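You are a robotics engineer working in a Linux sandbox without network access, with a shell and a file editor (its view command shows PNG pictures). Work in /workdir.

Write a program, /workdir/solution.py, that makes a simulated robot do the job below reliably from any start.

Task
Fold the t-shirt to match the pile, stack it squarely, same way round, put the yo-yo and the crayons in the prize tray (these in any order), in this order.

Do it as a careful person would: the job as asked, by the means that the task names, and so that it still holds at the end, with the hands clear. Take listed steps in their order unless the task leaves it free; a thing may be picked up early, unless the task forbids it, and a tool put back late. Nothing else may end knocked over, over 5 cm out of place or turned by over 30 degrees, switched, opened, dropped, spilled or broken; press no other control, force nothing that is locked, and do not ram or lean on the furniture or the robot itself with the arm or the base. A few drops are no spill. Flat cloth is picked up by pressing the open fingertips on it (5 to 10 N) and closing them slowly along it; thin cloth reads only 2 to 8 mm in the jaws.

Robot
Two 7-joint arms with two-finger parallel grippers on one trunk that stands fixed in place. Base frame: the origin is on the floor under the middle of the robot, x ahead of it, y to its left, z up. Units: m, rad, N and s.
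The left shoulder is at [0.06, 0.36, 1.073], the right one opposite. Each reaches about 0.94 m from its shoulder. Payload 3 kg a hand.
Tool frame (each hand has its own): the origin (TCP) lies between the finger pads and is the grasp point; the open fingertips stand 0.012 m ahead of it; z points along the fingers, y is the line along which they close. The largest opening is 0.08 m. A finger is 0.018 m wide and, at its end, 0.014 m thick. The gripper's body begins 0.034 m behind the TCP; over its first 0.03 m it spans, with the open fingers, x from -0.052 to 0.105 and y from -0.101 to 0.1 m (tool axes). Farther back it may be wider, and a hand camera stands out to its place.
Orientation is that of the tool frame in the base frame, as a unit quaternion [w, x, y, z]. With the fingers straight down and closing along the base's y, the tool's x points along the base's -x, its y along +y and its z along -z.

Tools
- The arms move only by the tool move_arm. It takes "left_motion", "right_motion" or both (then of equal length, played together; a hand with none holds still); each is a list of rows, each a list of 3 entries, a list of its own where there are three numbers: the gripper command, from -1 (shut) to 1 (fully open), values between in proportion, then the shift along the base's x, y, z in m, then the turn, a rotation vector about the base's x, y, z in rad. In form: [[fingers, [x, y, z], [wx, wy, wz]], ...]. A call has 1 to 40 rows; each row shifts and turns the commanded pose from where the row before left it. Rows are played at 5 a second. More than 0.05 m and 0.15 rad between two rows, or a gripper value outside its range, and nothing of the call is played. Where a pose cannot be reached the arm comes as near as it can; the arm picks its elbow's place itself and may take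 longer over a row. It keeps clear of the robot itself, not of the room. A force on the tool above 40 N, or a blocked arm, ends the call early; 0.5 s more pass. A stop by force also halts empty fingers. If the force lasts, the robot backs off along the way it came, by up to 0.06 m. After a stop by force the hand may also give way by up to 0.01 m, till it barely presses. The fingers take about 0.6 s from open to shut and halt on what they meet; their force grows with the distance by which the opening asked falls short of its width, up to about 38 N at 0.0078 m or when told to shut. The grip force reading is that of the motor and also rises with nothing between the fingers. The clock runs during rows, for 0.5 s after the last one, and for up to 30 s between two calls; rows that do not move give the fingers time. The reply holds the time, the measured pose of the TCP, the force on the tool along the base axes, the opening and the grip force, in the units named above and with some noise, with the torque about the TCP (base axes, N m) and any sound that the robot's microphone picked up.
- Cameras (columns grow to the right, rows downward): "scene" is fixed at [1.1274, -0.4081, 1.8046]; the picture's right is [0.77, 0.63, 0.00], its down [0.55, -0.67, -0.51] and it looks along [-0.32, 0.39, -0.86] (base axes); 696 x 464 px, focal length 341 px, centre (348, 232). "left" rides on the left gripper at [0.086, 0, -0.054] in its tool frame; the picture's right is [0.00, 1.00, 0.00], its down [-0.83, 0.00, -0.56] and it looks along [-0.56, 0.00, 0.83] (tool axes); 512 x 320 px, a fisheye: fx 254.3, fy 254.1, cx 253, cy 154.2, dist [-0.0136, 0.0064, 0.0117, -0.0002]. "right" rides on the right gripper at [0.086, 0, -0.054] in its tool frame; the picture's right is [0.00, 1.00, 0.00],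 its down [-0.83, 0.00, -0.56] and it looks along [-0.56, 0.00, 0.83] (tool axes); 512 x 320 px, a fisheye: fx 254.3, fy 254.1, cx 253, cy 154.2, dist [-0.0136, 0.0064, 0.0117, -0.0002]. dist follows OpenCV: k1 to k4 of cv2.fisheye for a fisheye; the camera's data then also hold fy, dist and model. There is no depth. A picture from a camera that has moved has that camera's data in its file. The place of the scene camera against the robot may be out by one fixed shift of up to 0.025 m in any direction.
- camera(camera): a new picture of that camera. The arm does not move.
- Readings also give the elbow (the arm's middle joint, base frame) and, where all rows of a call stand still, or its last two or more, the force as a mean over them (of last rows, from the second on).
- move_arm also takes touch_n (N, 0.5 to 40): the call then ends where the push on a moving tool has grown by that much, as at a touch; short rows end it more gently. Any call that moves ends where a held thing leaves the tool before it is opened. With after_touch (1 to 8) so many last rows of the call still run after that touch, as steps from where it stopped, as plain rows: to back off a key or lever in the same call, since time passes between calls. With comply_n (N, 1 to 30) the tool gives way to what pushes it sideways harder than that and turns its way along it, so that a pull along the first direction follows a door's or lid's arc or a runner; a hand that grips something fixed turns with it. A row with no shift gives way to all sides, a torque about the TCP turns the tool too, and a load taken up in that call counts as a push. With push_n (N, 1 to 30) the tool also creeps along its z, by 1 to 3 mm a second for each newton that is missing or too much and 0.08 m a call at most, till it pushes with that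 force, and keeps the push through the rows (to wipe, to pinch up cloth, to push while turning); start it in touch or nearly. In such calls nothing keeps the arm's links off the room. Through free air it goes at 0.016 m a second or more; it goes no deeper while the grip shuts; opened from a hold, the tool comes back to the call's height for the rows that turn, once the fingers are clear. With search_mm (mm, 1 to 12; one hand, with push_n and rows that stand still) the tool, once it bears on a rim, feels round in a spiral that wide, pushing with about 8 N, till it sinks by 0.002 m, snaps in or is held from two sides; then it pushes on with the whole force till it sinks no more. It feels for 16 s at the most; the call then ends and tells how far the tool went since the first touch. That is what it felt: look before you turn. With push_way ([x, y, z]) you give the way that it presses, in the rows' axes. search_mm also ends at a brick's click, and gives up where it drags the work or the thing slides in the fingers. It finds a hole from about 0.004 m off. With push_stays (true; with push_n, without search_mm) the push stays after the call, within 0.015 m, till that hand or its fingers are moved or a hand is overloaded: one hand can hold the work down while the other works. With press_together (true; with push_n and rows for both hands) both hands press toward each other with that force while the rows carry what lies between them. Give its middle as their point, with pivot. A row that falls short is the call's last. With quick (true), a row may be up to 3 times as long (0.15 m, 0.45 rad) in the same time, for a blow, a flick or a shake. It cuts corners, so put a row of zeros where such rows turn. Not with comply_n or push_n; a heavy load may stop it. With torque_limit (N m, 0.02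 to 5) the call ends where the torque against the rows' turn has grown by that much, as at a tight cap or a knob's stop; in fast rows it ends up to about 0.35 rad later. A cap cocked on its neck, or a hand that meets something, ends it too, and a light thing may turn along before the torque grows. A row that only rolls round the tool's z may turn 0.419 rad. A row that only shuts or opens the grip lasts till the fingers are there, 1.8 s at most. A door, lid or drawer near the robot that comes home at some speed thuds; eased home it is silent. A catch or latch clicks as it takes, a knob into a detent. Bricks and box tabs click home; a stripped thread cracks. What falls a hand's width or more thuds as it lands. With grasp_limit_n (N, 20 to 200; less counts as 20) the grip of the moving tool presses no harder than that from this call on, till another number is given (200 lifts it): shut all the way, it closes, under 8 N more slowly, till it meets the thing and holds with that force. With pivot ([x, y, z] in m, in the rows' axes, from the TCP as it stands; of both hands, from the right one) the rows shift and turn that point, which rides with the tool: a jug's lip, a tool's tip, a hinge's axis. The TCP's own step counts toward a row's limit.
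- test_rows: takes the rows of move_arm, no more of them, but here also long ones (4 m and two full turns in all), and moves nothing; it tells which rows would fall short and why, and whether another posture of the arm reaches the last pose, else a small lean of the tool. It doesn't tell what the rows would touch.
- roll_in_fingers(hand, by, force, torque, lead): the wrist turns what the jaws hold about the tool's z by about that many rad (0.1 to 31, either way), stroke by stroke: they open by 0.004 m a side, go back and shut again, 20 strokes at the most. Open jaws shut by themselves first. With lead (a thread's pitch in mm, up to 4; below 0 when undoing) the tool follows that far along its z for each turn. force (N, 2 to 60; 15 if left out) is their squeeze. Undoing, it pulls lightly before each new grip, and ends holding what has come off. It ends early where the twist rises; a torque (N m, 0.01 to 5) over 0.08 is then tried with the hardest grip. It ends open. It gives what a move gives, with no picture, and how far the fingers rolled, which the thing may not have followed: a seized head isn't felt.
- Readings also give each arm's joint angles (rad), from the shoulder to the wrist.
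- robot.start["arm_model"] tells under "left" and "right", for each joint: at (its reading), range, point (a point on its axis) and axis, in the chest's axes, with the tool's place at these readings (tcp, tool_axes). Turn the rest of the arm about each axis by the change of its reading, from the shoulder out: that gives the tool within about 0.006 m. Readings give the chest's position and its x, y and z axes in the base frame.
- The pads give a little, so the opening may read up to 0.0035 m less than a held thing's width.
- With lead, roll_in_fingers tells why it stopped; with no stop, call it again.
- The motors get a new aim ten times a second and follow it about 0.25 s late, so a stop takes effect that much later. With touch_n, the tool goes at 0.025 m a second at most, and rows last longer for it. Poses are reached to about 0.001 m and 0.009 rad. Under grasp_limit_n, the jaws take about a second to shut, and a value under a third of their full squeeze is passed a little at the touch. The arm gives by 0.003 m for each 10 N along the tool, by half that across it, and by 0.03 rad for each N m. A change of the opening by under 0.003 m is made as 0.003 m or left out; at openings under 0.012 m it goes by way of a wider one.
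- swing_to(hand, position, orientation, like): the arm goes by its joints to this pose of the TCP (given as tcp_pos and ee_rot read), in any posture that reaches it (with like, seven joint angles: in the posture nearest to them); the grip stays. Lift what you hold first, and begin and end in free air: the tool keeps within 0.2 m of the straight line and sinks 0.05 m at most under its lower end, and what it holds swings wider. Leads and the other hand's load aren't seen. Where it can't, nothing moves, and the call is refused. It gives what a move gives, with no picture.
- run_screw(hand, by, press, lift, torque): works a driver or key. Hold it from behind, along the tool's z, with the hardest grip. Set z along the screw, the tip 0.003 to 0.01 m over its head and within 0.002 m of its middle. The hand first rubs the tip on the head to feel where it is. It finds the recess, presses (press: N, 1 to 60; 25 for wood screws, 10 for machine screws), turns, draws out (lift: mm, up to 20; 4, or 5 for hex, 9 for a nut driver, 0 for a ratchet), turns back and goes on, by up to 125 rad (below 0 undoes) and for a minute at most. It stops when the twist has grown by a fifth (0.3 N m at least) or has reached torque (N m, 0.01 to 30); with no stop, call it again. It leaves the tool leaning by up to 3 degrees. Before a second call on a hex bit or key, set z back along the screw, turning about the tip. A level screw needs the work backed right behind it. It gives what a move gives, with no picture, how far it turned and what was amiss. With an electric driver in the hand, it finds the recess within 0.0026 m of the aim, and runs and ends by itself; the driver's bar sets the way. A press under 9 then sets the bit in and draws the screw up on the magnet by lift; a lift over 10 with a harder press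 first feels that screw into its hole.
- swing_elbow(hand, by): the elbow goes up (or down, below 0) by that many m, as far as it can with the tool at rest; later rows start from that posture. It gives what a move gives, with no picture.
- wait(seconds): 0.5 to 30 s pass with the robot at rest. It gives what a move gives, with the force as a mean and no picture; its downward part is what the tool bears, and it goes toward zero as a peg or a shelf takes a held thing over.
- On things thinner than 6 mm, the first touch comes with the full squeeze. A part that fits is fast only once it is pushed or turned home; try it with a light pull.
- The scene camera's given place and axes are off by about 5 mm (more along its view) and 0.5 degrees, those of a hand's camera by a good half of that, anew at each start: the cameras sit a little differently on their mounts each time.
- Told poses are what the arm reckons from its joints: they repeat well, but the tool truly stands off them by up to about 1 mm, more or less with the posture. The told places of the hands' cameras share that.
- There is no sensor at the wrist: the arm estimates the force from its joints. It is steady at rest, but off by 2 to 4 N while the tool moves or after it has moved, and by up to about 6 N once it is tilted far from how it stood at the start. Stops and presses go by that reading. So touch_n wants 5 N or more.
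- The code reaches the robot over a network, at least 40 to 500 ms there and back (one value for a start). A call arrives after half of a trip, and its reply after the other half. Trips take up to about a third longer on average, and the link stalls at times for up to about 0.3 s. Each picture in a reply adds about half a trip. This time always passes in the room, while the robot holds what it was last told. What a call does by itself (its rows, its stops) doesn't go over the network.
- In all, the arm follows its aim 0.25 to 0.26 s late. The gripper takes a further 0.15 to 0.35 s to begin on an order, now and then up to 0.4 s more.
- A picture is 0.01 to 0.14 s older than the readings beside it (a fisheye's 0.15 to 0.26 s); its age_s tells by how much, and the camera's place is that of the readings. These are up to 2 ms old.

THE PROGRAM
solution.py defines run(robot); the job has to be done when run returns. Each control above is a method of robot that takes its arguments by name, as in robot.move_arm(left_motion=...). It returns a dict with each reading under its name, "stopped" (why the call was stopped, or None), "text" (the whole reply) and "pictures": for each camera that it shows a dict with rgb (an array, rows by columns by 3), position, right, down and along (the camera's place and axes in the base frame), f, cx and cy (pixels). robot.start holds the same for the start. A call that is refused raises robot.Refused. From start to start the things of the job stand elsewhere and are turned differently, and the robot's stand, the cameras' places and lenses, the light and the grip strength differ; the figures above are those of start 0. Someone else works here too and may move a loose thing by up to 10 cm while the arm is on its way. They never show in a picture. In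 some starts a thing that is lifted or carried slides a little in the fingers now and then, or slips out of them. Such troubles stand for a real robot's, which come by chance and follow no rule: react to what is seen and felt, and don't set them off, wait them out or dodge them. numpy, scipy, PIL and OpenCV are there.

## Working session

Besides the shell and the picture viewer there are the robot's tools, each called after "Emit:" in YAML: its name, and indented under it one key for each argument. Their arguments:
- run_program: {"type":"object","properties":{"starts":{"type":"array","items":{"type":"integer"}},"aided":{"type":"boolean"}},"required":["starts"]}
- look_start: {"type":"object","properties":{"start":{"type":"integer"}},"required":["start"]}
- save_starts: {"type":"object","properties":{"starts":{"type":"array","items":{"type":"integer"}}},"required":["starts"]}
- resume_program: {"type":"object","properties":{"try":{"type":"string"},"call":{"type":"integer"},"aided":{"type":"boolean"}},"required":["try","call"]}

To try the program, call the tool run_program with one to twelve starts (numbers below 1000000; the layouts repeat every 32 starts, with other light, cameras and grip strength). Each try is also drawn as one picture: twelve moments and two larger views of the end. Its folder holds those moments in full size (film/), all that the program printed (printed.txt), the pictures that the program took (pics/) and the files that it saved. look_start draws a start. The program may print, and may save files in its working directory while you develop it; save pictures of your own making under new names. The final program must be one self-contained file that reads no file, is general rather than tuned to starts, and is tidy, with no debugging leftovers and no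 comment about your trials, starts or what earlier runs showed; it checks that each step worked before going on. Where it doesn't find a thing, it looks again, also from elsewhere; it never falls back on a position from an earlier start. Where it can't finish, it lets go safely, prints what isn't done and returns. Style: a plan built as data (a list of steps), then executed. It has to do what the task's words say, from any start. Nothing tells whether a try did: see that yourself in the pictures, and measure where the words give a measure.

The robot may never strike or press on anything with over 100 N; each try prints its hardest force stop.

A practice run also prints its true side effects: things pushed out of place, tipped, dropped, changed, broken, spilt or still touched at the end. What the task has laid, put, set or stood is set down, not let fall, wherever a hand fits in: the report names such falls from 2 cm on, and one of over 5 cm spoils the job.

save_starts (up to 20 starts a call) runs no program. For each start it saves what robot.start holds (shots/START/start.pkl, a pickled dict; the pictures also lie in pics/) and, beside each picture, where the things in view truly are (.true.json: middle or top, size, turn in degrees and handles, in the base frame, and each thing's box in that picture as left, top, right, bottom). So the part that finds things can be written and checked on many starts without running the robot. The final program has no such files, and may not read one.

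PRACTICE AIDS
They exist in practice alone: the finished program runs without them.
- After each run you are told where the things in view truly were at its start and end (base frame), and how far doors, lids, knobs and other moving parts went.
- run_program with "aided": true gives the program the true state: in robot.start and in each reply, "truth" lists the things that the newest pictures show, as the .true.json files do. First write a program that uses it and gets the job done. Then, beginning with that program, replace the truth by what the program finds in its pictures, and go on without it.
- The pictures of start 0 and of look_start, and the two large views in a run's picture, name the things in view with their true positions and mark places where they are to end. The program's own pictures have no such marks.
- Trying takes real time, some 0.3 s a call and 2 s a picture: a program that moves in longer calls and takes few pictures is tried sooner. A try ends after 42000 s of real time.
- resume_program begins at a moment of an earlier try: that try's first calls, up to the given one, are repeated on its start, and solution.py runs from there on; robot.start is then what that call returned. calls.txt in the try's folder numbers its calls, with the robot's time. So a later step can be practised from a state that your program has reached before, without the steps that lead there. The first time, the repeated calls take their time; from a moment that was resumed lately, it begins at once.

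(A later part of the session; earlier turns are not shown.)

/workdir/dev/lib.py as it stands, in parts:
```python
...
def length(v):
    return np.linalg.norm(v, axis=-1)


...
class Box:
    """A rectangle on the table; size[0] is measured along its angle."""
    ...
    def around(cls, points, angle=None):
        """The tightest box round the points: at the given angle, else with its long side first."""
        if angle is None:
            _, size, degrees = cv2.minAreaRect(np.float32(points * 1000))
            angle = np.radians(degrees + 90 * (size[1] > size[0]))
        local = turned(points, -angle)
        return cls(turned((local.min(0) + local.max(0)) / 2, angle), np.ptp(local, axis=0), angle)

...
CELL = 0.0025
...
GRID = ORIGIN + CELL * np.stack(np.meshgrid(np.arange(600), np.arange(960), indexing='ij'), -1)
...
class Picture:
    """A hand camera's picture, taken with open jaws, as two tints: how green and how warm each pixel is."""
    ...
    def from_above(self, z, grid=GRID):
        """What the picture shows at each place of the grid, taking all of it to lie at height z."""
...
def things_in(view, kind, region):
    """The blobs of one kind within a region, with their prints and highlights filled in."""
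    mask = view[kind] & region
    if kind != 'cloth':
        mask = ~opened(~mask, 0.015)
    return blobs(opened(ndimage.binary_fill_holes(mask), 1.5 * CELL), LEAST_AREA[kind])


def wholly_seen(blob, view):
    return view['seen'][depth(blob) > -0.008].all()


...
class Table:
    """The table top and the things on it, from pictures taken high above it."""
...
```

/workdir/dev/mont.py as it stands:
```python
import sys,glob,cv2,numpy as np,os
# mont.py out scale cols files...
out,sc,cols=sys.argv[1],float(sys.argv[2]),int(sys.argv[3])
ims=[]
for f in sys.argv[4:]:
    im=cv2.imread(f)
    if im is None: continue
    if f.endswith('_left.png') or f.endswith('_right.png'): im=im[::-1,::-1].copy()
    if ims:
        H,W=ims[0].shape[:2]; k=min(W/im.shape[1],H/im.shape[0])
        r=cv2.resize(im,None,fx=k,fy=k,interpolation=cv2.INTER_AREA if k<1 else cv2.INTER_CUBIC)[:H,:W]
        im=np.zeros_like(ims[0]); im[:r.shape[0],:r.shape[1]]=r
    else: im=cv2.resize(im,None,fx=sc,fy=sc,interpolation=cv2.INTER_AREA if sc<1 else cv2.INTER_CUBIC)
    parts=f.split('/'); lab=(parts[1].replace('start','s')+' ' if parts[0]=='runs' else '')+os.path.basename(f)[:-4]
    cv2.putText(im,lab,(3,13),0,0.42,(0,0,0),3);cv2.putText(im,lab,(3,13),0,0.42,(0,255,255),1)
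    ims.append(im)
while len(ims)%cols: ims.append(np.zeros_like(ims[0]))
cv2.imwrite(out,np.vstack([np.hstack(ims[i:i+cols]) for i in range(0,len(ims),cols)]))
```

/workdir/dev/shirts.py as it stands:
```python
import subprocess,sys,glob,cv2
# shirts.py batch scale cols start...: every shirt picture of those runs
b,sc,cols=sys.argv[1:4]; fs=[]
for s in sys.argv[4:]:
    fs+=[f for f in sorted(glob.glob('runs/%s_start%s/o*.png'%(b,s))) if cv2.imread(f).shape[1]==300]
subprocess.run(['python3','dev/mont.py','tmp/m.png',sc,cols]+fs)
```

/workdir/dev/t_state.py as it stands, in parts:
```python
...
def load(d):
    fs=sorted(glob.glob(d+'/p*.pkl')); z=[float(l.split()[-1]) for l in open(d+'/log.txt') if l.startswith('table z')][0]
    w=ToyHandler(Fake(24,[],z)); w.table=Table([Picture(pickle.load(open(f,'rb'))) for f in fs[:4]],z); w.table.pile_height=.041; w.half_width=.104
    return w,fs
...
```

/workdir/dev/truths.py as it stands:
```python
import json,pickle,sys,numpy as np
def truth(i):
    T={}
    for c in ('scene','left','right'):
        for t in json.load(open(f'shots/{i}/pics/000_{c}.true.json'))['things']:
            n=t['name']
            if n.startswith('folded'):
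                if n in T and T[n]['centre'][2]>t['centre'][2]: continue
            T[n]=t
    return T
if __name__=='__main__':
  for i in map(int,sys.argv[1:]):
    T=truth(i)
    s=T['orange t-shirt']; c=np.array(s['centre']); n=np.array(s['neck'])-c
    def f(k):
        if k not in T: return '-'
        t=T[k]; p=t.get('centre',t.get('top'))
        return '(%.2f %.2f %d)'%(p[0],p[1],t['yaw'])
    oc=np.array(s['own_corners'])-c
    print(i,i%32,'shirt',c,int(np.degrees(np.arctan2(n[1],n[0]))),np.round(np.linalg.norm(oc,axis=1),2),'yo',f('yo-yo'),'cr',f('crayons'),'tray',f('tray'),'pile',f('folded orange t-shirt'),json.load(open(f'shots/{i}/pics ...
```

View /workdir/tmp/m.png

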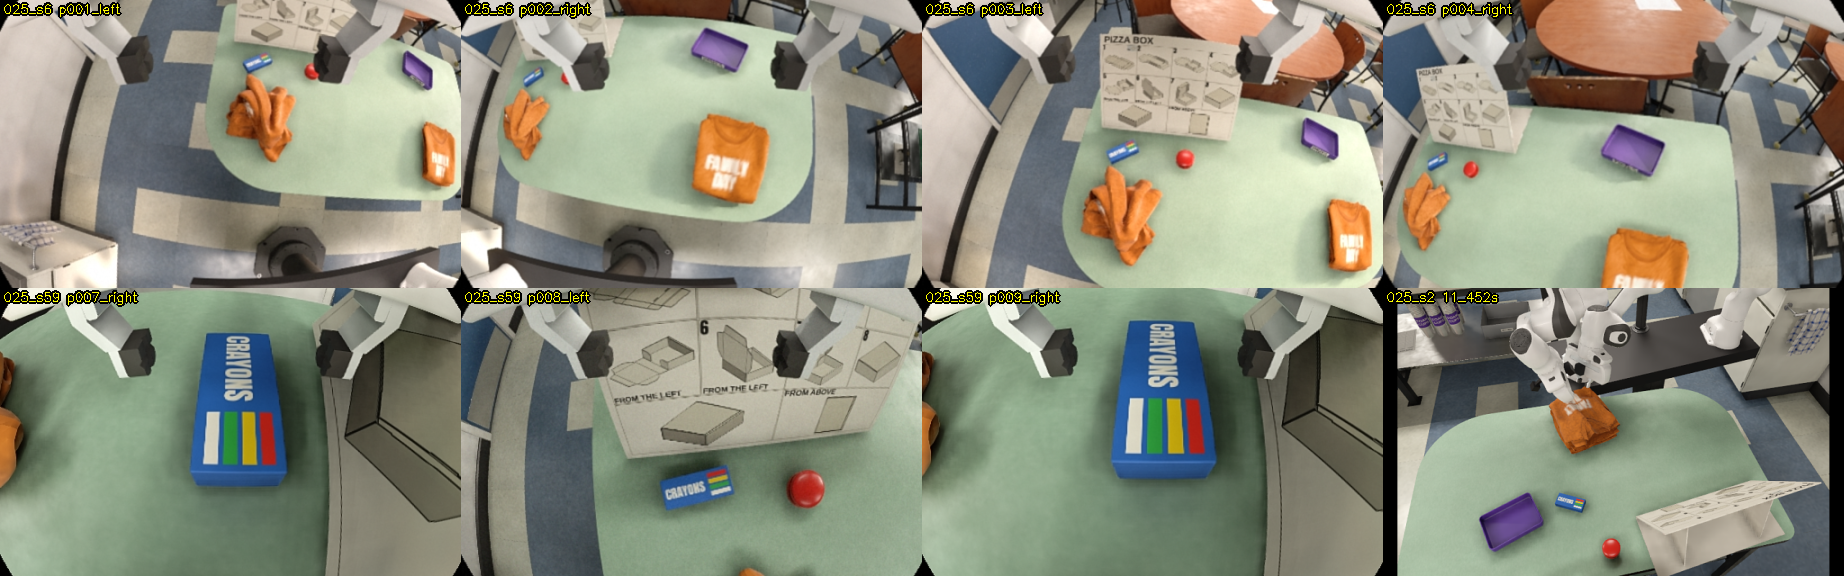

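```bash
cd /workdir && for s in 46 107 31 16 6; do echo == $s; sed -n '/STEP put the crayons/,$p' runs/025_start$s/log.txt | grep "found\|^plan\|trouble" | sed 's/np.float64//g;s/array//g;s/Box(centre=//;s/[0-9]\{10,\}//g' | cut -c1-200 | head -11; done; ls runs/025_start46/o0[23]* runs/025_start107/o03* runs/025_start31/o03* | tr '\n' ' '
```

```text
== 46
   found tray ([ 0.764, -0.122]), size=([0.178, 0.126]), angle=(1.))
   found crayons ([0.68 , 0.728]), size=([0.097, 0.044]), angle=(1.))
plan ((0.), 'left', ([0.68 , 0.728, 0.756, 1.012, 0.053, 0.085]), ([0.66 , 0.08 , 0.756, 1.077, 0.047, 0.088]))
   found tray ([ 0.765, -0.122]), size=([0.178, 0.125]), angle=(1.))
   found crayons ([0.659, 0.079]), size=([0.096, 0.043]), angle=(1.))
plan ((0.), 'right', ([ 0.659,  0.079,  0.756,  1.077, -0.   , -0.   ]), ([ 0.785, -0.09 ,  0.76 , -0.09 , -0.   ,  0.   ]))
trouble something is in the way of the crayons
   found tray ([ 0.765, -0.123]), size=([0.177, 0.126]), angle=(1.))
   found crayons ([0.658, 0.08 ]), size=([0.096, 0.043]), angle=(1.))
plan ((0.), 'right', ([ 0.658,  0.08 ,  0.756,  1.064, -0.   , -0.   ]), ([ 0.785, -0.09 ,  0.76 , -0.09 , -0.   ,  0.   ]))
trouble something is in the way of the crayons
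== 107
   found tray ([ 0.9 , -0.57]), size=([0.17 , 0.125]), angle=(1.))
   found crayons ([0.68, 0.26]), size=([0.093, 0.041]), angle=(2.))
plan ((0.), 'left', ([ 0.68 ,  0.26 ,  0.749, -0.219, -0.   ,  0.   ]), ([ 0.58 , -0.18 ,  0.749, -0.237, -0.   ,  0.   ]))
   found tray ([ 0.9  , -0.569]), size=([0.168, 0.125]), angle=(1.))
   found crayons ([ 0.585, -0.181]), size=([0.093, 0.041]), angle=(2.))
plan ((0.), 'right', ([ 0.605, -0.186,  0.749, -0.245, -0.582,  0.146]), ([ 0.875, -0.599,  0.753,  3.09 ,  0.599, -0.031]))
trouble something is in the way of the crayons
   found tray ([ 0.963, -0.596]), size=([0.177, 0.139]), angle=(1.))
   found tray ([ 0.966, -0.597]), size=([0.177, 0.141]), angle=(1.))
   found crayons ([ 0.584, -0.182]), size=([0.093, 0.041]), angle=(2.))
plan ((0.), 'right', ([ 0.603, -0.186,  0.749, -0.245, -0.679,  0.17 ]), ([ 0.905, -0.621,  0.769,  2.93 ,  0.684, -0.147]))
== 31
   found tray ([ 0.918, -0.504]), size=([0.172, 0.128]), angle=(1.))
   found crayons ([0.743, 0.301]), size=([0.09 , 0.038]), angle=(3.))
plan ((0.), 'left', ([ 0.743,  0.301,  0.753, -0.   , -0.   ,  0.   ]), ([ 0.58 , -0.18 ,  0.753, -0.018, -0.   ,  0.   ]))
   found tray ([ 0.919, -0.504]), size=([0.172, 0.128]), angle=(1.))
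   found crayons ([ 0.578, -0.18 ]), size=([0.09, 0.04]), angle=(3.))
plan ((0.), 'right', ([ 0.597, -0.18 ,  0.753,  0.   , -0.7  , -0.   ]), ([ 0.906, -0.465,  0.757,  2.868,  0.674, -0.189]))
trouble something is in the way of the crayons
   found tray ([ 0.957, -0.517]), size=([0.172, 0.131]), angle=(1.))
   found tray ([ 0.956, -0.518]), size=([0.171, 0.129]), angle=(1.))
   found crayons ([ 0.578, -0.18 ]), size=([0.09, 0.04]), angle=(0.0))
plan ((0.), 'right', ([ 0.597, -0.18 ,  0.753,  0.   , -0.7  , -0.   ]), ([ 0.917, -0.537,  0.757,  2.711,  0.636, -0.292]))
== 16
   found tray ([ 0.704, -0.681]), size=([0.171, 0.121]), angle=(2.))
   found crayons ([ 0.817, -0.501]), size=([0.091, 0.046]), angle=(1.))
plan ((0.), 'right', ([ 0.817, -0.501,  0.761,  1.508, -0.   , -0.   ]), ([ 0.72 , -0.71 ,  0.765,  0.173, -0.   , -0.   ]))
   found tray ([ 0.705, -0.681]), size=([0.171, 0.121]), angle=(2.))
   found crayons ([ 0.719, -0.709]), size=([0.097, 0.041]), angle=(0.))
   found tray ([ 0.705, -0.68 ]), size=([0.171, 0.121]), angle=(2.))
   found yo-yo ([ 0.657, -0.499]), size=([0.05 , 0.047]), angle=(3.))
plan ((0.), 'right', ([ 0.657, -0.499,  0.761,  0.262, -0.   , -0.   ]), ([ 0.69 , -0.655,  0.765,  1.374, -0.   , -0.   ]))
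   found tray ([ 0.705, -0.68 ]), size=([0.171, 0.121]), angle=(2.))
   found yo-yo ([ 0.689, -0.652]), size=([0.052, 0.05 ]), angle=(3.))
   found tray ([ 0.705, -0.68 ]), size=([0.172, 0.121]), angle=(2.))
== 6
   found tray ([ 0.924, -0.448]), size=([0.172, 0.128]), angle=(1.))
   found crayons ([0.858, 0.339]), size=([0.097, 0.045]), angle=(2.))
plan ((0.), 'left', ([ 0.858,  0.339,  0.764, -0.7  ,  0.153, -0.129]), ([ 0.6  , -0.16 ,  0.764, -0.697,  0.153, -0.128]))
   found tray ([ 0.925, -0.447]), size=([0.172, 0.127]), angle=(1.))
   found crayons ([ 0.596, -0.159]), size=([0.094, 0.042]), angle=(2.))
plan ((0.), 'right', ([ 0.58 , -0.146,  0.764,  2.433,  0.531, -0.456]), ([ 0.922, -0.405,  0.768,  2.634,  0.612, -0.34 ]))
   found tray ([ 0.926, -0.442]), size=([0.173, 0.127]), angle=(1.))
   found crayons ([ 0.946, -0.412]), size=([0.098, 0.046]), angle=(2.))
   found tray ([ 0.925, -0.442]), size=([0.172, 0.127]), angle=(1.))
   found yo-yo ([0.73 , 0.376]), size=([0.05 , 0.048]), angle=(3.))
plan ((0.), 'left', ([ 0.73 ,  0.376,  0.764, -0.785, -0.   ,  0.   ]), ([ 0.6  , -0.16 ,  0.764, -0.847, -0.   ,  0.   ]))
runs/025_start107/o030.png runs/025_start107/o031.png runs/025_start107/o033.png runs/025_start107/o035.png runs/025_start107/o037.png runs/025_start107/o038.png runs/025_start31/o031.png runs/025_start31/o033.png runs/025_start31/o034.png runs/025_start31/o036.png runs/025_start31/o037.png runs/025_start31/o039.png runs/025_start46/o020.png runs/025_start46/o021.png runs/025_start46/o023.png runs/025_start46/o025.png runs/025_start46/o026.png runs/025_start46/o028.png runs/025_start46/o029.png runs/025_start46/o031.png runs/025_start46/o032.png runs/025_start46/o034.png runs/025_start46/o035.png runs/025_start46/o037.png runs/025_start46/o038.png runs/025_start46/o039.png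 
```

```bash
cd /workdir && sed -n '/STEP put the crayons/,$p' runs/025_start46/log.txt | grep -o "p0[0-9]*_[a-z]*\|trouble" | head -12 | tr '\n' ' '; sed -n '/STEP put the crayons/,$p' runs/025_start107/log.txt | grep -o "p0[0-9]*_[a-z]*\|trouble" | head -12| tr '\n' ' '; sed -n '/STEP put the crayons/,$p' runs/025_start31/log.txt | grep -o "p0[0-9]*_[a-z]*\|trouble" | head -12| tr '\n' ' '; ls runs/025_start107/ | tail -30 | tr '\n' ' '; ls runs/025_start107/pics | head -3; cat shots/46/pics/*right.true.json | python3 -c "import json,sys; [print({k:v for k,v in t.items() if k!='box'}) for t in json.load(sys.stdin) if 'tray' in t['name'] or 'leaf' in t['name']]"; sed -n 129p runs/025_start46/calls.txt | cut -c1-400; cat dev/fake.py | head -150
```

```text
p025_right p026_left p027_left p028_right p029_left p030_right trouble p031_right p032_left p033_right trouble p034_right p037_right p038_left p039_left p040_right p041_right p042_right trouble p043_right p044_right p045_right p046_right p047_right p033_right p034_left p035_left p036_right p037_right p038_right trouble p039_right p040_right p041_right p042_right trouble p052_right.png p053_right.pkl p053_right.png p054_right.pkl p054_right.png p055_right.pkl p055_right.png p056_right.pkl p056_right.png p057_right.pkl p057_right.png p058_right.pkl p058_right.png p059_right.pkl p059_right.png p060_right.pkl p060_right.png pics printed.txt s012.png s014.png s016.png s018.png s021.png s027.png s029.png s032.png s034.png s036.png solution.py 000_left.json
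000_left.png
000_right.json
129 335.5 s move_arm
"""kinematic stand-in with painted pictures and a geometric cloth, to catch coding errors and check planning on all stands"""
import numpy as np,pickle,cv2
from scipy.spatial.transform import Rotation as R
import lib
from lib import *
from truths import truth
COL={'table':(130,175,135),'cloth':(205,115,45),'yo-yo':(200,35,35),'crayons':(30,90,190),'tray':(110,50,170),'white':(225,225,225)}
MAT=np.stack(np.meshgrid(np.arange(-.47,.01,.003),np.arange(-.27,.27,.003)),-1).reshape(-1,2)
MAT=MAT[[cv2.pointPolygonTest(np.float32(PATTERN),p.tolist(),False)>0 for p in MAT]]
PRINT=(np.abs(MAT-PRINT_MIDDLE)<[.035,.06]).all(1)
class Fake:
    class Refused(Exception): pass
    def __init__(s,start):
        s.start=pickle.load(open(f'/workdir/shots/{start}/start.pkl','rb')); s.d=dict(s.start); T=truth(start); rng=np.random.default_rng(start)
        P=lambda k:np.array(T[k].get('centre',T[k].get('top'))[:2]); A=lambda k:np.radians(T[k]['yaw']); F='folded orange t-shirt'; L='pizza box leaflet'; H='orange t-shirt'
        s.zt=T['yo-yo']['foot_top_z'][0]
        pairs=[(P(H),(-.135,.36)),(P('tray'),(.15,-.3))]+([(P(F),(-.16,-.33))] if F in T else [])+([(P(L),(.255,.33))]*3 if L in T else [])
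        a,b=(np.array(x) for x in zip(*pairs)); ang=np.angle(((a-a.mean(0))@[1,1j]*np.conj((b-b.mean(0))@[1,1j])).sum())
        s.table=Box(a.mean(0)-turned(b.mean(0),ang),np.array([.7,1.2]),ang)
        s.th={'yo-yo':Box(P('yo-yo'),np.array([.054,.054]),0),'crayons':Box(P('crayons'),np.array([.092,.04]),A('crayons')),'tray':Box(P('tray'),np.array([.17,.12]),A('tray')),
              'pile':Box(P(F),np.array([.244,.215]),A(F)+np.pi/2) if F in T else Box(s.table.place([-.16,rng.uniform(-.38,-.28)]),np.array([.244,.215]),ang+rng.uniform(-.25,.25))}
        s.leaf=Box(s.table.place([.255,.33]),np.array([.193,.42]),ang)
        while min(s.leaf.outside(s.th[k].corners()).min() for k in TOYS)<.03: s.leaf.centre=s.leaf.centre+.005*way(ang)
        tip=np.array(T[H]['own_corners'][3][:2]); s.xy=P(H)+turned(MAT-[-.2,0],0)*.25; k=length(MAT-SLEEVE)<.15
        s.xy[k]=tip+turned(MAT[k]-SLEEVE,bearing(tip-P(H))-1.45)*.7
        s.state='heap'; s.up=False; s.held={}; s.toy={}; s.top=0; s.events=[]; s.rel={}; s.side=1
    def floor(s,p): return s.zt+.041*(s.th['pile'].outside(p[:2])<0)
    def wait(s,seconds): return s.d
    def move_arm(s,touch_n=None,grasp_limit_n=None,push_n=None,push_way=None,**kw):
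        d=s.d=dict(s.d,stopped=None,text=''); assert len({len(v) for v in kw.values()})==1
        for k,rows in kw.items():
            h=k[:-7]; p=np.array(d[h+'_tcp_pos']); r=R.from_quat(np.roll(d[h+'_ee_rot'],-1)); assert 1<=len(rows)<=40
            for g,dp,dr in rows:
                assert np.linalg.norm(dp)<=0.05 and np.linalg.norm(dr)<=0.15,(dp,dr)
                p=p+dp; r=R.from_rotvec(dr)*r
                if h in s.held: s.top=max(s.top,p[2]-s.zt)
                for n in TOYS:
                    if push_n and length(s.th[n].centre-p[:2])<.04: s.th[n].centre=s.th[n].centre+dp[:2]
                if touch_n==18:
                    b=s.th['pile']
                    if b.outside((p-dp)[:2])<.0105+.012*length(r.as_matrix()[:2,2]):
                        f=lambda q:p[:2]+turned(q-(p-dp)[:2],dr[2])
                        if b.outside(s.xy.mean(0))<0: s.xy=f(s.xy)
                        b.centre=f(b.centre); b.angle+=dr[2]
                elif touch_n and p[2]<s.floor(p)+0.012: p[2]=s.floor(p)+0.012; d['stopped']='touch'; break
            yaw=bearing(r.as_matrix()[:,1]); w=(g+1)*.04
            if g==-1 and h not in s.held and h not in s.toy and grasp_limit_n:
                n=[n for n in TOYS if length(s.th[n].centre-p[:2])<.028]
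                if n: s.toy[h]=(n[0],s.th[n[0]].angle-yaw)
                elif length(s.xy-p[:2]).min()<.01: s.held[h]=(p[:2],yaw)
                else: s.events.append('miss')
            if h in s.toy:
                n,a=s.toy[h]; s.th[n].centre=p[:2]; s.th[n].angle=a+yaw; w=max(w,s.th[n].size[1])
                if g>-1: del s.toy[h]; s.events.append('%s%s%.0f'%(n[0],h[0],1e3*(p[2]-s.zt)))
            if h in s.held:
                w=max(w,.006 if s.state=='strip' else .003)
                if s.state=='heap' and s.top>.4 and p[2]<s.zt+.06:
                    u=unit(np.array(rows[len(rows)//2][1][:2])); m=turned(MAT-SLEEVE,-bearing(SLEEVE-HEM*[1,-1])); m[:,1]=np.clip(m[:,1],-.08,.08)
                    s.xy=p[:2]+turned(m*[.97,1]+[.02,0],bearing(u)); s.state='cone'; s.held[h]=(p[:2],yaw)
                if g>-1: s.rel[h]=(*s.held.pop(h),p[:2],yaw)
            d[h+'_tcp_pos']=p.tolist(); d[h+'_ee_rot']=np.roll(r.as_quat(),1).tolist(); d[h+'_gripper_width']=w
        if s.rel and not s.held: s.released(list(s.rel.values())); s.rel={}; s.top=0
        d['clock']+=0.7+0.2*len(rows)
        return d
    def released(s,G):
        a=np.array([g[0] for g in G]); b=np.array([g[2] for g in G])
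        if len(G)==1:
            if s.state=='bundle' and s.top>.2:
                u=unit(s.xy.mean(0)-a[0]); n=turned(u,np.pi/2); s.xy-=2*np.outer((s.xy-a[0])@n,n); s.up=True; s.state='turned'
            s.xy=b[0]+turned(s.xy-a[0],G[0][3]-G[0][1]); s.events.append('one')
        elif s.top<.2 and s.state!='turned':
            n=turned(unit(a[1]-a[0]),np.pi/2); n*=np.sign((s.xy.mean(0)-a[0])@n); e=np.minimum((s.xy-a[0])@n,0); s.xy-=2*np.outer(e,n); s.state={'flat':'side','side':'strip'}.get(s.state,s.state); s.events.append(s.state)
        else:
            src=s.xy
            if s.state in('cone','diag','flat'):
                a=np.array([MAT[(length(s.xy-q)+(0 if s.state=='cone' else s.under)).argmin()] for q in a]); src=MAT
            m=turned(src-a[0],-bearing(a[1]-a[0])); s.under=m[:,1]*np.sign(m[PRINT,1].mean())<-.01; ang=bearing(b[1]-b[0])
            m[:,1]=(np.abs(m[:,1])-.015)*np.sign(turned(s.last-b[0],-ang)[1]); s.xy=b[0]+turned(m,ang)
            s.state={'cone':'diag','diag':'flat','strip':'turned'}.get(s.state,s.state); s.up=True; s.events.append(s.state)
        bad=[n for n,b in [*s.th.items(),('leaf',s.leaf)] if b.outside(s.xy).min()<-.008 and not(n=='pile' and s.state=='turned')]+['edge']*int(s.table.outside(s.xy).max()>.03)
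        if bad: s.events[-1]+='!'+'+'.join(bad)
    def test_rows(s,**kw):
        for rows in kw.values():
            assert len(rows)<=40 and sum(np.linalg.norm(r[1]) for r in rows)<4 and sum(np.linalg.norm(r[2]) for r in rows)<12.5
        assert len({len(v) for v in kw.values()})==1
        T=[np.array(s.d[k[:-7]+'_tcp_pos'])+np.cumsum([r[1] for r in rows],0) for k,rows in kw.items()]; s.last=np.mean([t[-5,:2] for t in T],0)
        return {'text':'every row is in reach'}
    def camera(s,camera):
        shot=dict(s.start['pictures'][camera])
        if camera=='scene': return {'pictures':{'scene':shot}}
        M=R.from_quat(np.roll(s.d[camera+'_ee_rot'],-1)).as_matrix()
        shot.update(position=s.d[camera+'_tcp_pos']+M@CAMERA_PLACE,right=M[:,1],down=M@unit([-.83,0,-.56]),along=M@unit([-.56,0,.83]))
        pic=Picture(shot); im=np.full((320,512,3),150,np.uint8); px=lambda p:np.int32(np.rint(np.stack(pic.pixels(p),-1)))
        def poly(c,z,k): cv2.fillPoly(im,[px(at_height(along_edges(c,.01),s.zt+z))],COL[k])
        poly(s.table.corners(),0,'table'); poly(s.leaf.corners(),0,'white')
        for n,b in reversed(s.th.items()):
            for z in np.linspace(0,HEIGHT.get(n,.041),4): poly(b.centre+.027*way(np.arange(16)*np.pi/8) if n=='yo-yo' else b.corners(),z,'cloth' if n=='pile' else n)
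        b=s.th['pile']; poly(Box(b.place([-.035,0]),np.array([.07,.12]),b.angle).corners(),.041,'white')
        pts=np.c_[s.table.place(np.clip(s.table.local(s.xy),-s.table.size/2-.005,s.table.size/2+.005)),s.zt+.004+.049*(b.outside(s.xy)<0)]
        for k,sel in (('cloth',slice(None)),('white',PRINT&s.up)):
            m=np.zeros((320,512),np.uint8); q=px(pts[sel]); q=q[(q>=0).all(1)&(q<[512,320]).all(1)]; m[q[:,1],q[:,0]]=1
            im[cv2.morphologyEx(m,cv2.MORPH_CLOSE,np.ones((5,5)))>0]=COL[k]
        im[255:,110:145]=im[255:,360:395]=225
        return {'pictures':{camera:dict(shot,rgb=im)}}Traceback (most recent call last):
  File "<string>", line 1, in <module>
    import json,sys; [print({k:v for k,v in t.items() if k!='box'}) for t in json.load(sys.stdin) if 'tray' in t['name'] or 'leaf' in t['name']]
                                                                                                               ~^^^^^^^^
TypeError: string indices must be integers, not 'str'
```

```bash
cd /workdir && python3 dev/mont.py tmp/m.png 0.9 4 runs/025_start46/p028*.png runs/025_start46/p030*.png runs/025_start107/p040*.png runs/025_start107/p042*.png runs/025_start107/p043*.png runs/025_start31/p036*.png runs/025_start31/p038*.png runs/025_start31/p039*.png; cd dev; python3 -c "
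from truths import truth
T=truth(46)
for k in T: print(k,{a:b for a,b in T[k].items() if a not in('box','name','own_corners')})
print({a:b for a,b in truth(59)['pizza box leaflet'].items() if a not in('box','name')})
" | cut -c1-420
```

```text
Traceback (most recent call last):
  File "<string>", line 3, in <module>
    T=truth(46)
  File "/workdir/dev/truths.py", line 5, in truth
    for t in json.load(open(f'shots/{i}/pics/000_{c}.true.json'))['things']:
                       ~~~~^^^^^^^^^^^^^^^^^^^^^^^^^^^^^^^^^^^^^
FileNotFoundError: [Errno 2] No such file or directory: 'shots/46/pics/000_scene.true.json'
```

View /workdir/tmp/m.png

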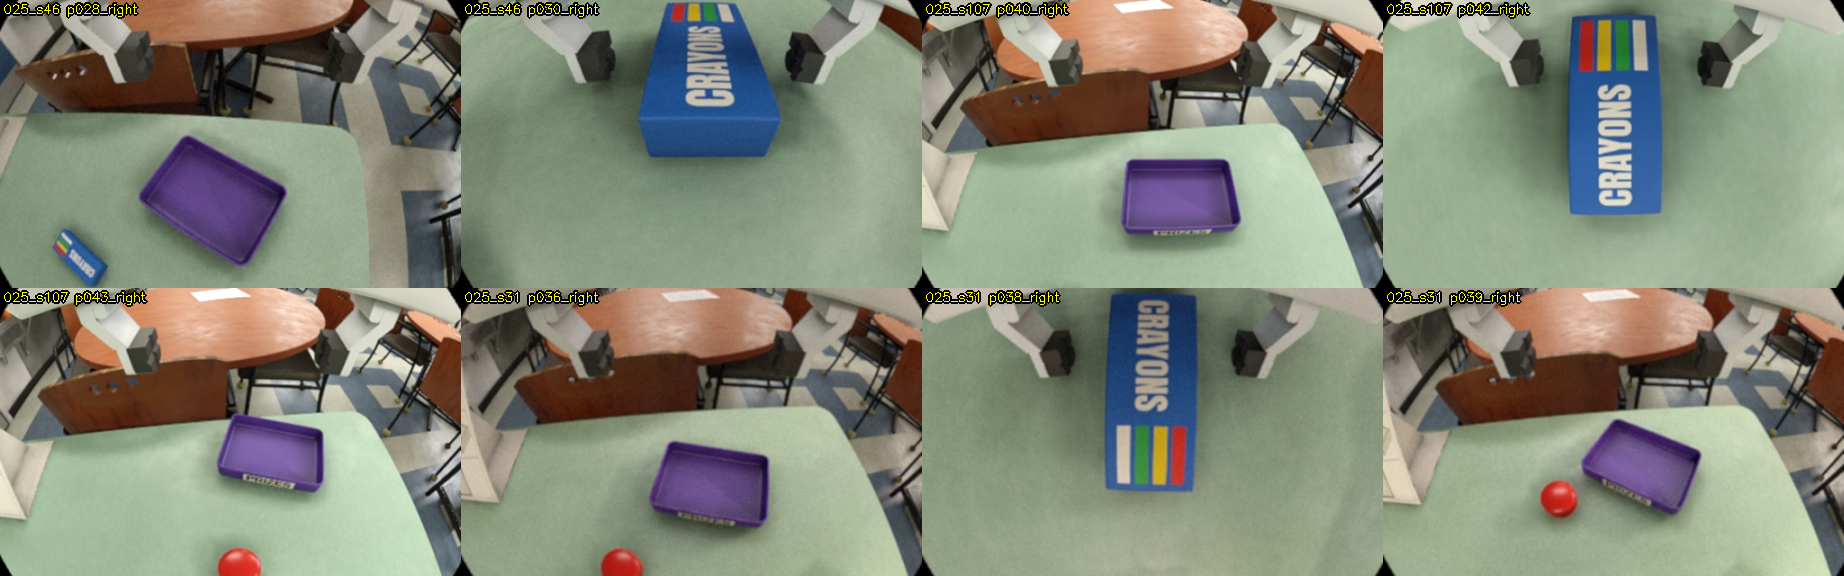

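```bash
cd /workdir
grep -h "^spread" runs/02[45]_*/log.txt | awk '{printf "%.3f ", $2}' | cut -c1-900; echo; grep "^spread\|^draw_out\|pinch.* w[0-9]\.\|taut \[" runs/025_start6/log.txt | head -18 | sed 's/ q\[[^]]*\]//g;s/np.float64//g' | cut -c1-200; python3 dev/shirts.py 025 0.6 10 4 >/dev/null; PYTHONPATH=dev python3 -c "
from truths import truth
print({a:b for a,b in truth(59)['pizza box leaflet'].items() if a not in('box','name')})
" | cut -c1-420
```

```text
0.499 0.459 0.483 0.514 0.515 0.267 0.460 0.394 0.504 0.497 0.506 0.496 0.507 0.498 0.506 0.508 0.497 0.451 0.478 0.506 0.506 0.519 0.508 0.494 0.357 0.462 0.459 0.470 0.481 0.427 0.439 0.463 0.495 0.517 0.529 0.527 0.527 0.526 0.505 0.492 0.502 0.479 0.371 0.470 0.472 0.442 0.396 0.438 0.405 0.391 0.408 0.435 0.383 0.404 0.375 0.380 0.375 0.368 0.407 0.388 0.426 0.425 0.420 0.437 0.478 0.492 0.392 0.345 0.387 0.370 0.378 0.418 0.405 0.479 0.499 0.524 0.513 0.442 0.397 0.461 0.417 0.446 

draw_out right [0.575 0.24 ] 0.020348800424696882 [ 0.79 -0.33] 5.200360046495253
 66 pinch      t=167.3 r=1177 r [0.575 0.24  0.761 0.295 0.105 0.03 ] F[1.9, 0.4, 3.4] w3.4  
spread 0.4608296592596726 0.0015284610482153504 [ 0.79 -0.06] -0.11202893388943647
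 75 pinch      t=196.1 r=2117 l [ 0.521  0.049  0.763 -1.305  0.006  0.001] F[1.3, 1.2, 4.7] w2.1  
   taut [(0.0195), (0.02)]
draw_out right [ 0.763 -0.273] 0.014437401450938981 [ 0.76 -0.39] 5.050360046495253
 87 pinch      t=227.0 r=2639 r [ 0.764 -0.273  0.758 -1.399 -0.002  0.001] F[1.7, -0.5, 0.4] w5.4  
spread 0.41735815324122033 0.0031136480967459313 [ 0.79  -0.045] -0.11202893388943647
 96 pinch      t=254.3 r=3405 l [ 0.572 -0.014  0.763 -1.36  -0.004 -0.005] F[-2.0, 1.2, 7.1] w4.5  
   taut [(0.0204), (0.0201)]
draw_out right [ 0.763 -0.258] 0.014319759911804144 [ 0.76 -0.39] 5.050360046495253
109 pinch      t=286.5 r=3809 r [ 0.764 -0.257  0.761 -0.645  0.006  0.004] F[1.1, 0.8, 6.0] w5.8  
spread 0.44573400891076237 0.002485043675572475 [ 0.79 -0.06] -0.11202893388943647
118 pinch      t=313.1 r=4376 l [ 0.575  0.021  0.761 -0.997  0.002  0.004] F[0.0, 2.2, 3.5] w2.1  
   taut [(0.0198), (0.0199)]
130 pinch      t=344.5 r=4726 r [ 0.53  -0.117  0.76   0.673  0.004 -0.005] F[0.4, -1.8, 5.3] w3.4 l [0.814 0.163 0.76  0.673 0.033 0.026] F[-0.6, 1.2, -0.3] w3.4  
   taut [(0.0187), (0.0188)]
142 pinch      t=374.4 r=4986 l [ 0.733  0.237  0.761 -1.835  0.003 -0.   ] F[-2.0, 1.4, 4.5] w3.5 r [ 0.637 -0.173  0.76   1.317  0.006  0.002] F[1.9, -0.2, 4.4] w3.5  
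{'centre': [0.819, 0.024, 0.879], 'size': [0.42, 0.193, 0.265], 'yaw': -83.0, 'tilt': 0, 'foot_top_z': [0.747, 1.012]}
```

View /workdir/tmp/m.png

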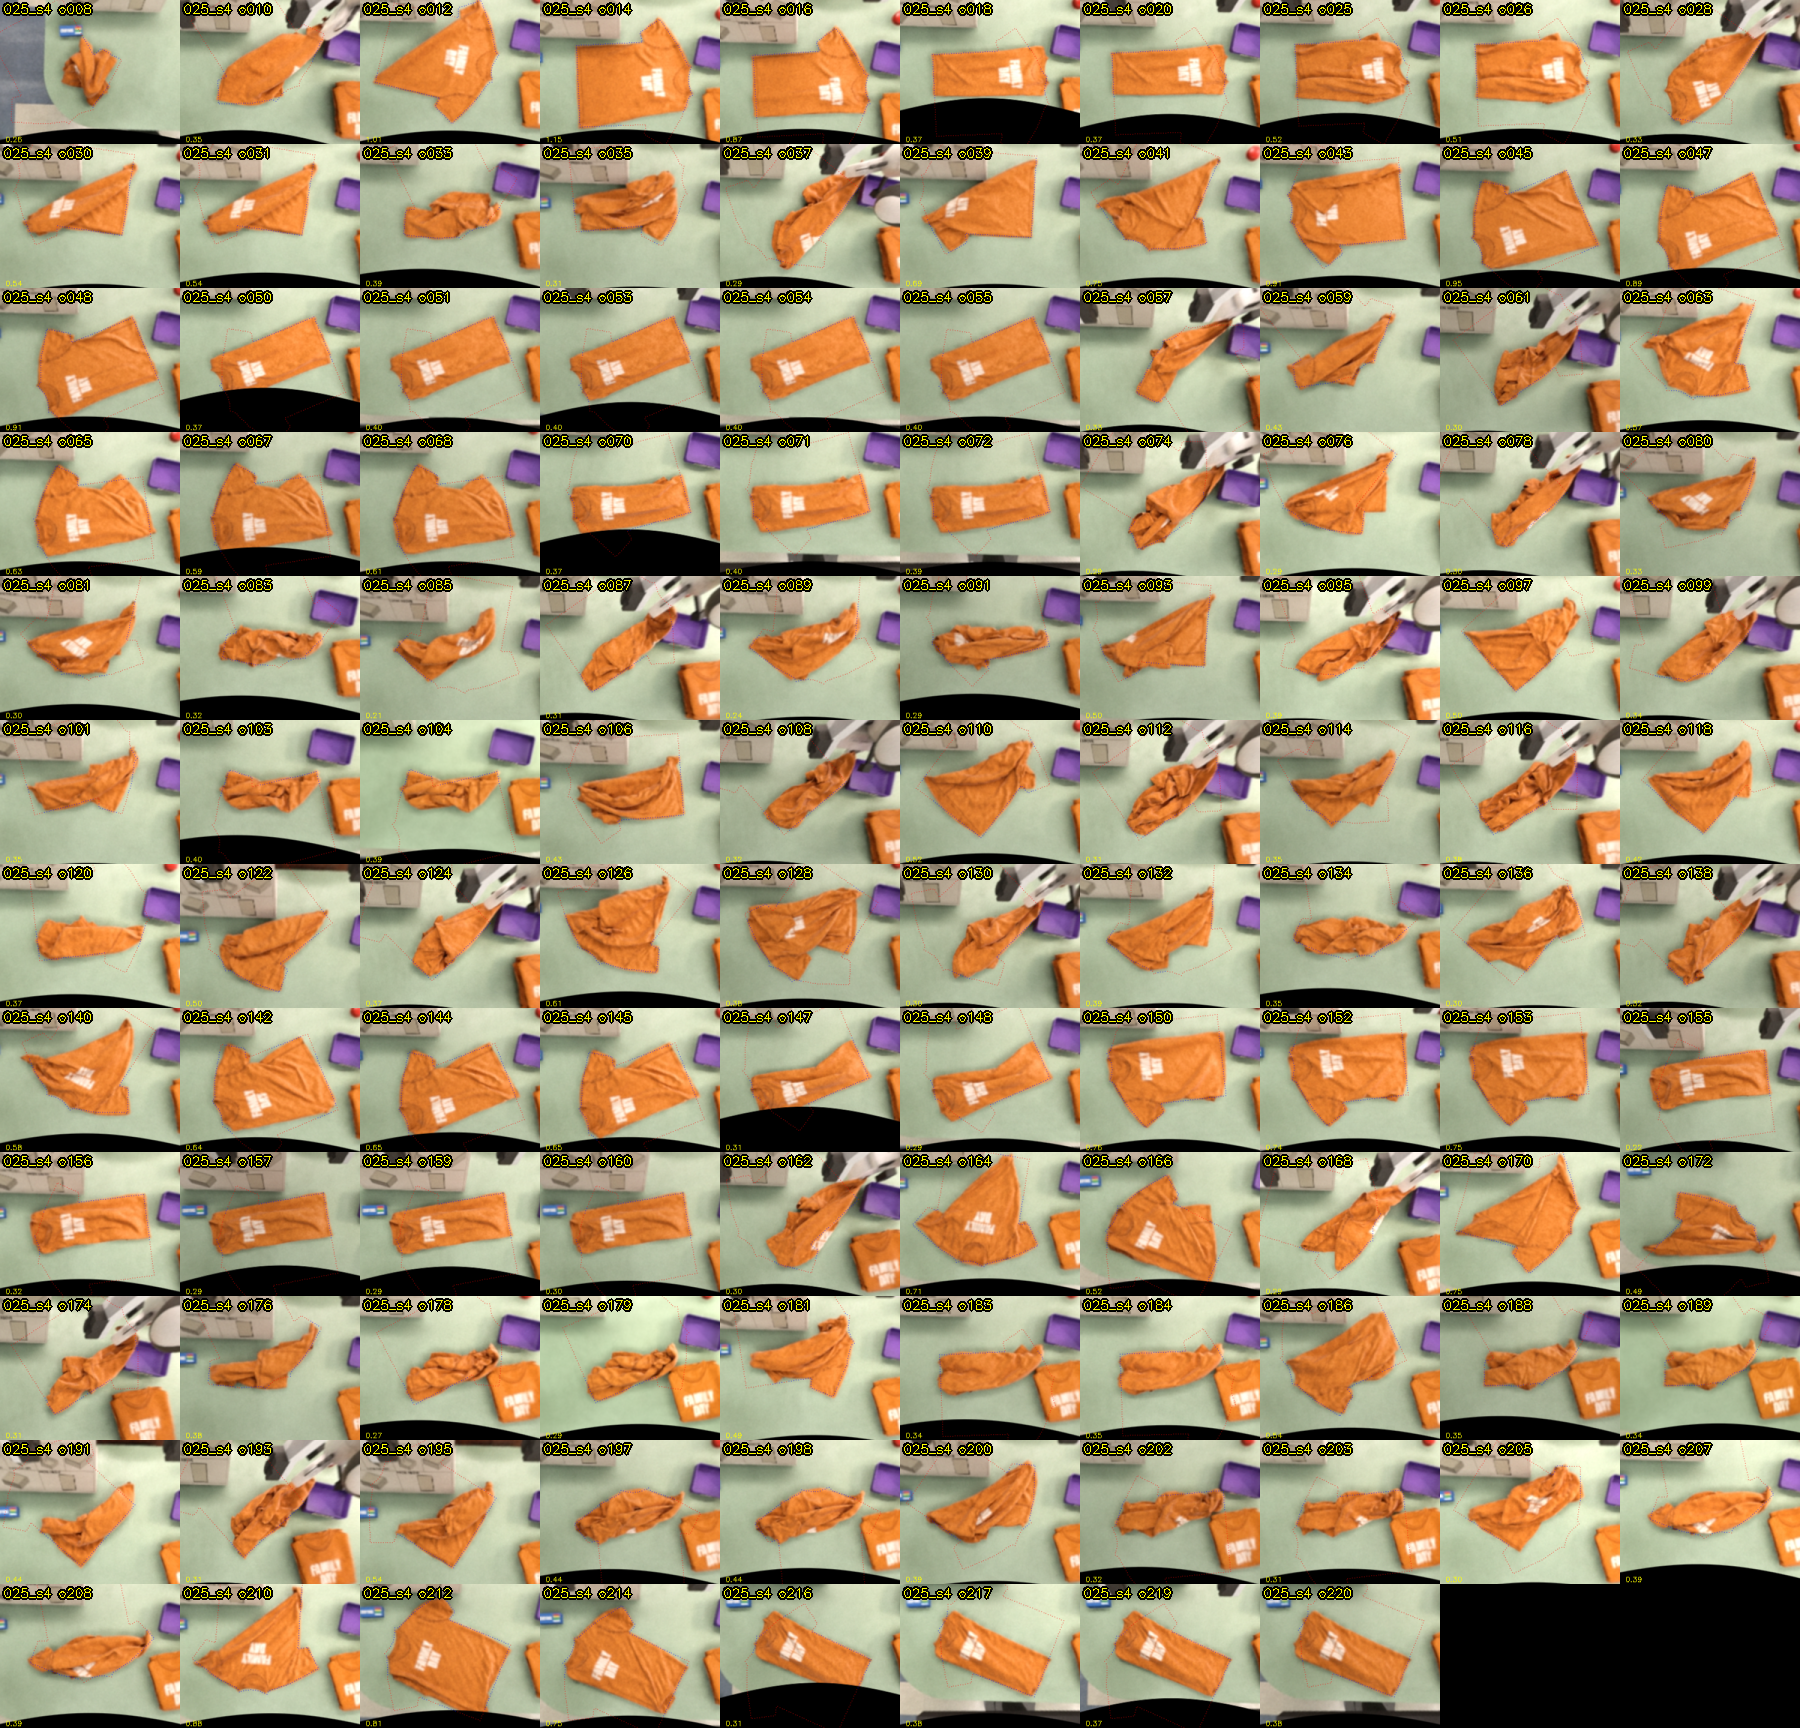

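```bash
cd /workdir && cat > /tmp/c.py <<'E'
import cv2,numpy as np,sys
ims=[]
for f in sys.argv[1:]:
    im=cv2.imread(f); hsv=cv2.cvtColor(im,cv2.COLOR_BGR2HSV)
    im=cv2.resize(im[0:330,230:620],None,fx=1.15,fy=1.15); cv2.putText(im,f[5:],(2,12),0,.45,(0,255,255),1); ims.append(im)
while len(ims)%4: ims.append(ims[0]*0)
cv2.imwrite('tmp/m.png',np.vstack([np.hstack(ims[i:i+4]) for i in range(0,len(ims),4)]))
E
python3 /tmp/c.py runs/025_start6/s0{16,18,20,22,24,26}.png runs/025_start4/s0{29,58}.png; cd dev; python3 - <<'E'
import pickle,glob
from lib import *
P=[Picture(pickle.load(open(f,'rb'))) for f in sorted(glob.glob('../runs/025_start6/p00[1-4]*.pkl'))]
for z in (0.765,0.746):
  t=Table(P,z)
  for p in P:
    v=p.from_above(z+.02)
    print(z,[(Box.around(GRID[b]).centre, round(b.sum()*CELL**2/Box.around(GRID[b]).size.prod(),2), bool(wholly_seen(b,v)), length(Box.around(GRID[b]).centre-p.position[:2]).round(2)) for b in things_in(v,'cloth',t.top)])
E
```

```text
0.765 [(array([ 0.548, -0.454]), np.float64(0.92), True, np.float64(0.82)), (array([0.673, 0.266]), np.float64(0.71), False, np.float64(0.23))]
0.765 [(array([ 0.547, -0.464]), np.float64(0.91), True, np.float64(0.13)), (array([0.683, 0.255]), np.float64(0.74), False, np.float64(0.65))]
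0.765 [(array([0.68, 0.26]), np.float64(0.71), True, np.float64(0.16)), (array([ 0.552, -0.458]), np.float64(0.59), False, np.float64(0.63))]
0.765 [(array([0.688, 0.25 ]), np.float64(0.74), True, np.float64(0.66)), (array([ 0.597, -0.474]), np.float64(0.76), False, np.float64(0.08))]
0.746 [(array([ 0.55 , -0.478]), np.float64(0.92), True, np.float64(0.84)), (array([0.679, 0.263]), np.float64(0.72), True, np.float64(0.24))]
0.746 [(array([ 0.549, -0.467]), np.float64(0.91), True, np.float64(0.14)), (array([0.689, 0.273]), np.float64(0.74), False, np.float64(0.67))]
0.746 [(array([0.684, 0.263]), np.float64(0.71), True, np.float64(0.16)), (array([ 0.552, -0.479]), np.float64(0.59), False, np.float64(0.65))]
0.746 [(array([0.692, 0.272]), np.float64(0.74), True, np.float64(0.68)), (array([ 0.589, -0.477]), np.float64(0.76), False, np.float64(0.08))]
```

View /workdir/tmp/m.png

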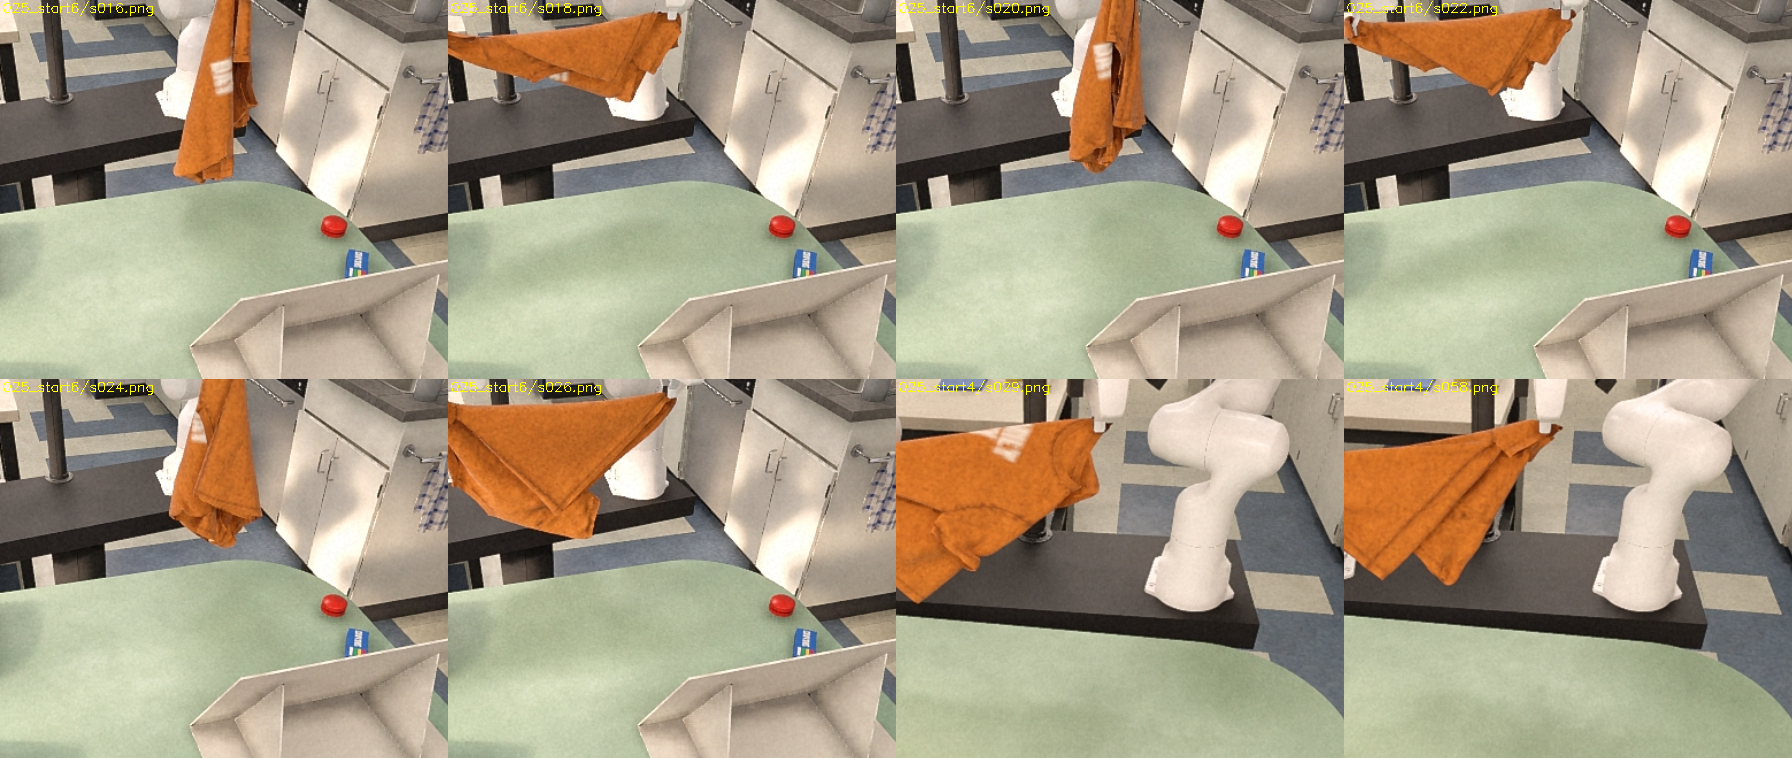

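```bash
cd /workdir
ls runs/025_start2/[os]0[12]*.png | tr '\n' ' '; python3 dev/mont.py tmp/m.png 1.2 5 $(ls runs/025_start2/o01[5-9].png runs/025_start2/o02[1245].png | tail -5); sed -n '102,131p' runs/025_start2/log.txt | grep "fold_under [-1]\|excess\|w[0-9]\.[0-9] " | sed 's/ q\[[^]]*\]//g;s/np.float64//g' | cut -c1-200
```

```text
runs/025_start2/o010.png runs/025_start2/o012.png runs/025_start2/o014.png runs/025_start2/o016.png runs/025_start2/o018.png runs/025_start2/o020.png runs/025_start2/o021.png runs/025_start2/o022.png runs/025_start2/o023.png runs/025_start2/o024.png runs/025_start2/s011.png runs/025_start2/s013.png runs/025_start2/s015.png runs/025_start2/s017.png runs/025_start2/s019.png runs/025_start2/s025.png fold_under -1 False 0.0 [-0.044 -0.101 -0.452 -0.083]
 79 pinch      t=253.7 r=2736 l [ 0.493  0.127  0.748 -1.817  0.004  0.001] F[-1.5, -1.9, 5.2] w3.1 r [ 0.377 -0.264  0.748  1.32   0.001 -0.004] F[-0.6, 1.0, 5.1] w5.0  
 80 fold_under t=256.8 r=2822 l [ 0.626  0.104  0.847 -1.816  0.     0.003] F[-2.1, -2.9, 0.8] w3.1 r [ 0.517 -0.31   0.847  1.33   0.001  0.006] F[-0.5, 1.3, 0.4] w5.0  
 82 fold_under t=260.2 r=2906 l [ 0.483  0.134  0.756 -1.815 -0.001  0.004] F[-1.2, -0.9, 0.9] w3.1 r [ 0.376 -0.268  0.757  1.327 -0.003 -0.002] F[2.6, 0.7, 1.0] w5.0  
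   excess -0.0013189931464911457
fold_under 1 True 0.00230272183858668 [-0.035  0.104 -0.459  0.089]
 90 pinch      t=281.3 r=3077 l [ 0.637  0.103  0.748 -1.797  0.001 -0.002] F[-0.9, -0.9, 3.2] w2.4 r [ 0.557 -0.314  0.748  1.345  0.004  0.001] F[-0.8, 1.3, 3.3] w3.8  
 91 fold_under t=284.6 r=3150 l [ 0.459  0.154  0.898 -1.796 -0.006  0.001] F[-0.5, -1.5, 1.0] w2.4 r [ 0.366 -0.28   0.898  1.346 -0.137 -0.037] F[0.1, 1.2, -0.2] w3.8  
 93 fold_under t=288.4 r=3240 l [ 0.643  0.105  0.756 -1.791  0.003 -0.   ] F[-2.5, -1.2, 0.5] w2.4 r [ 0.553 -0.316  0.756  1.345 -0.003 -0.005] F[-1.4, 0.7, 1.5] w3.8  
```

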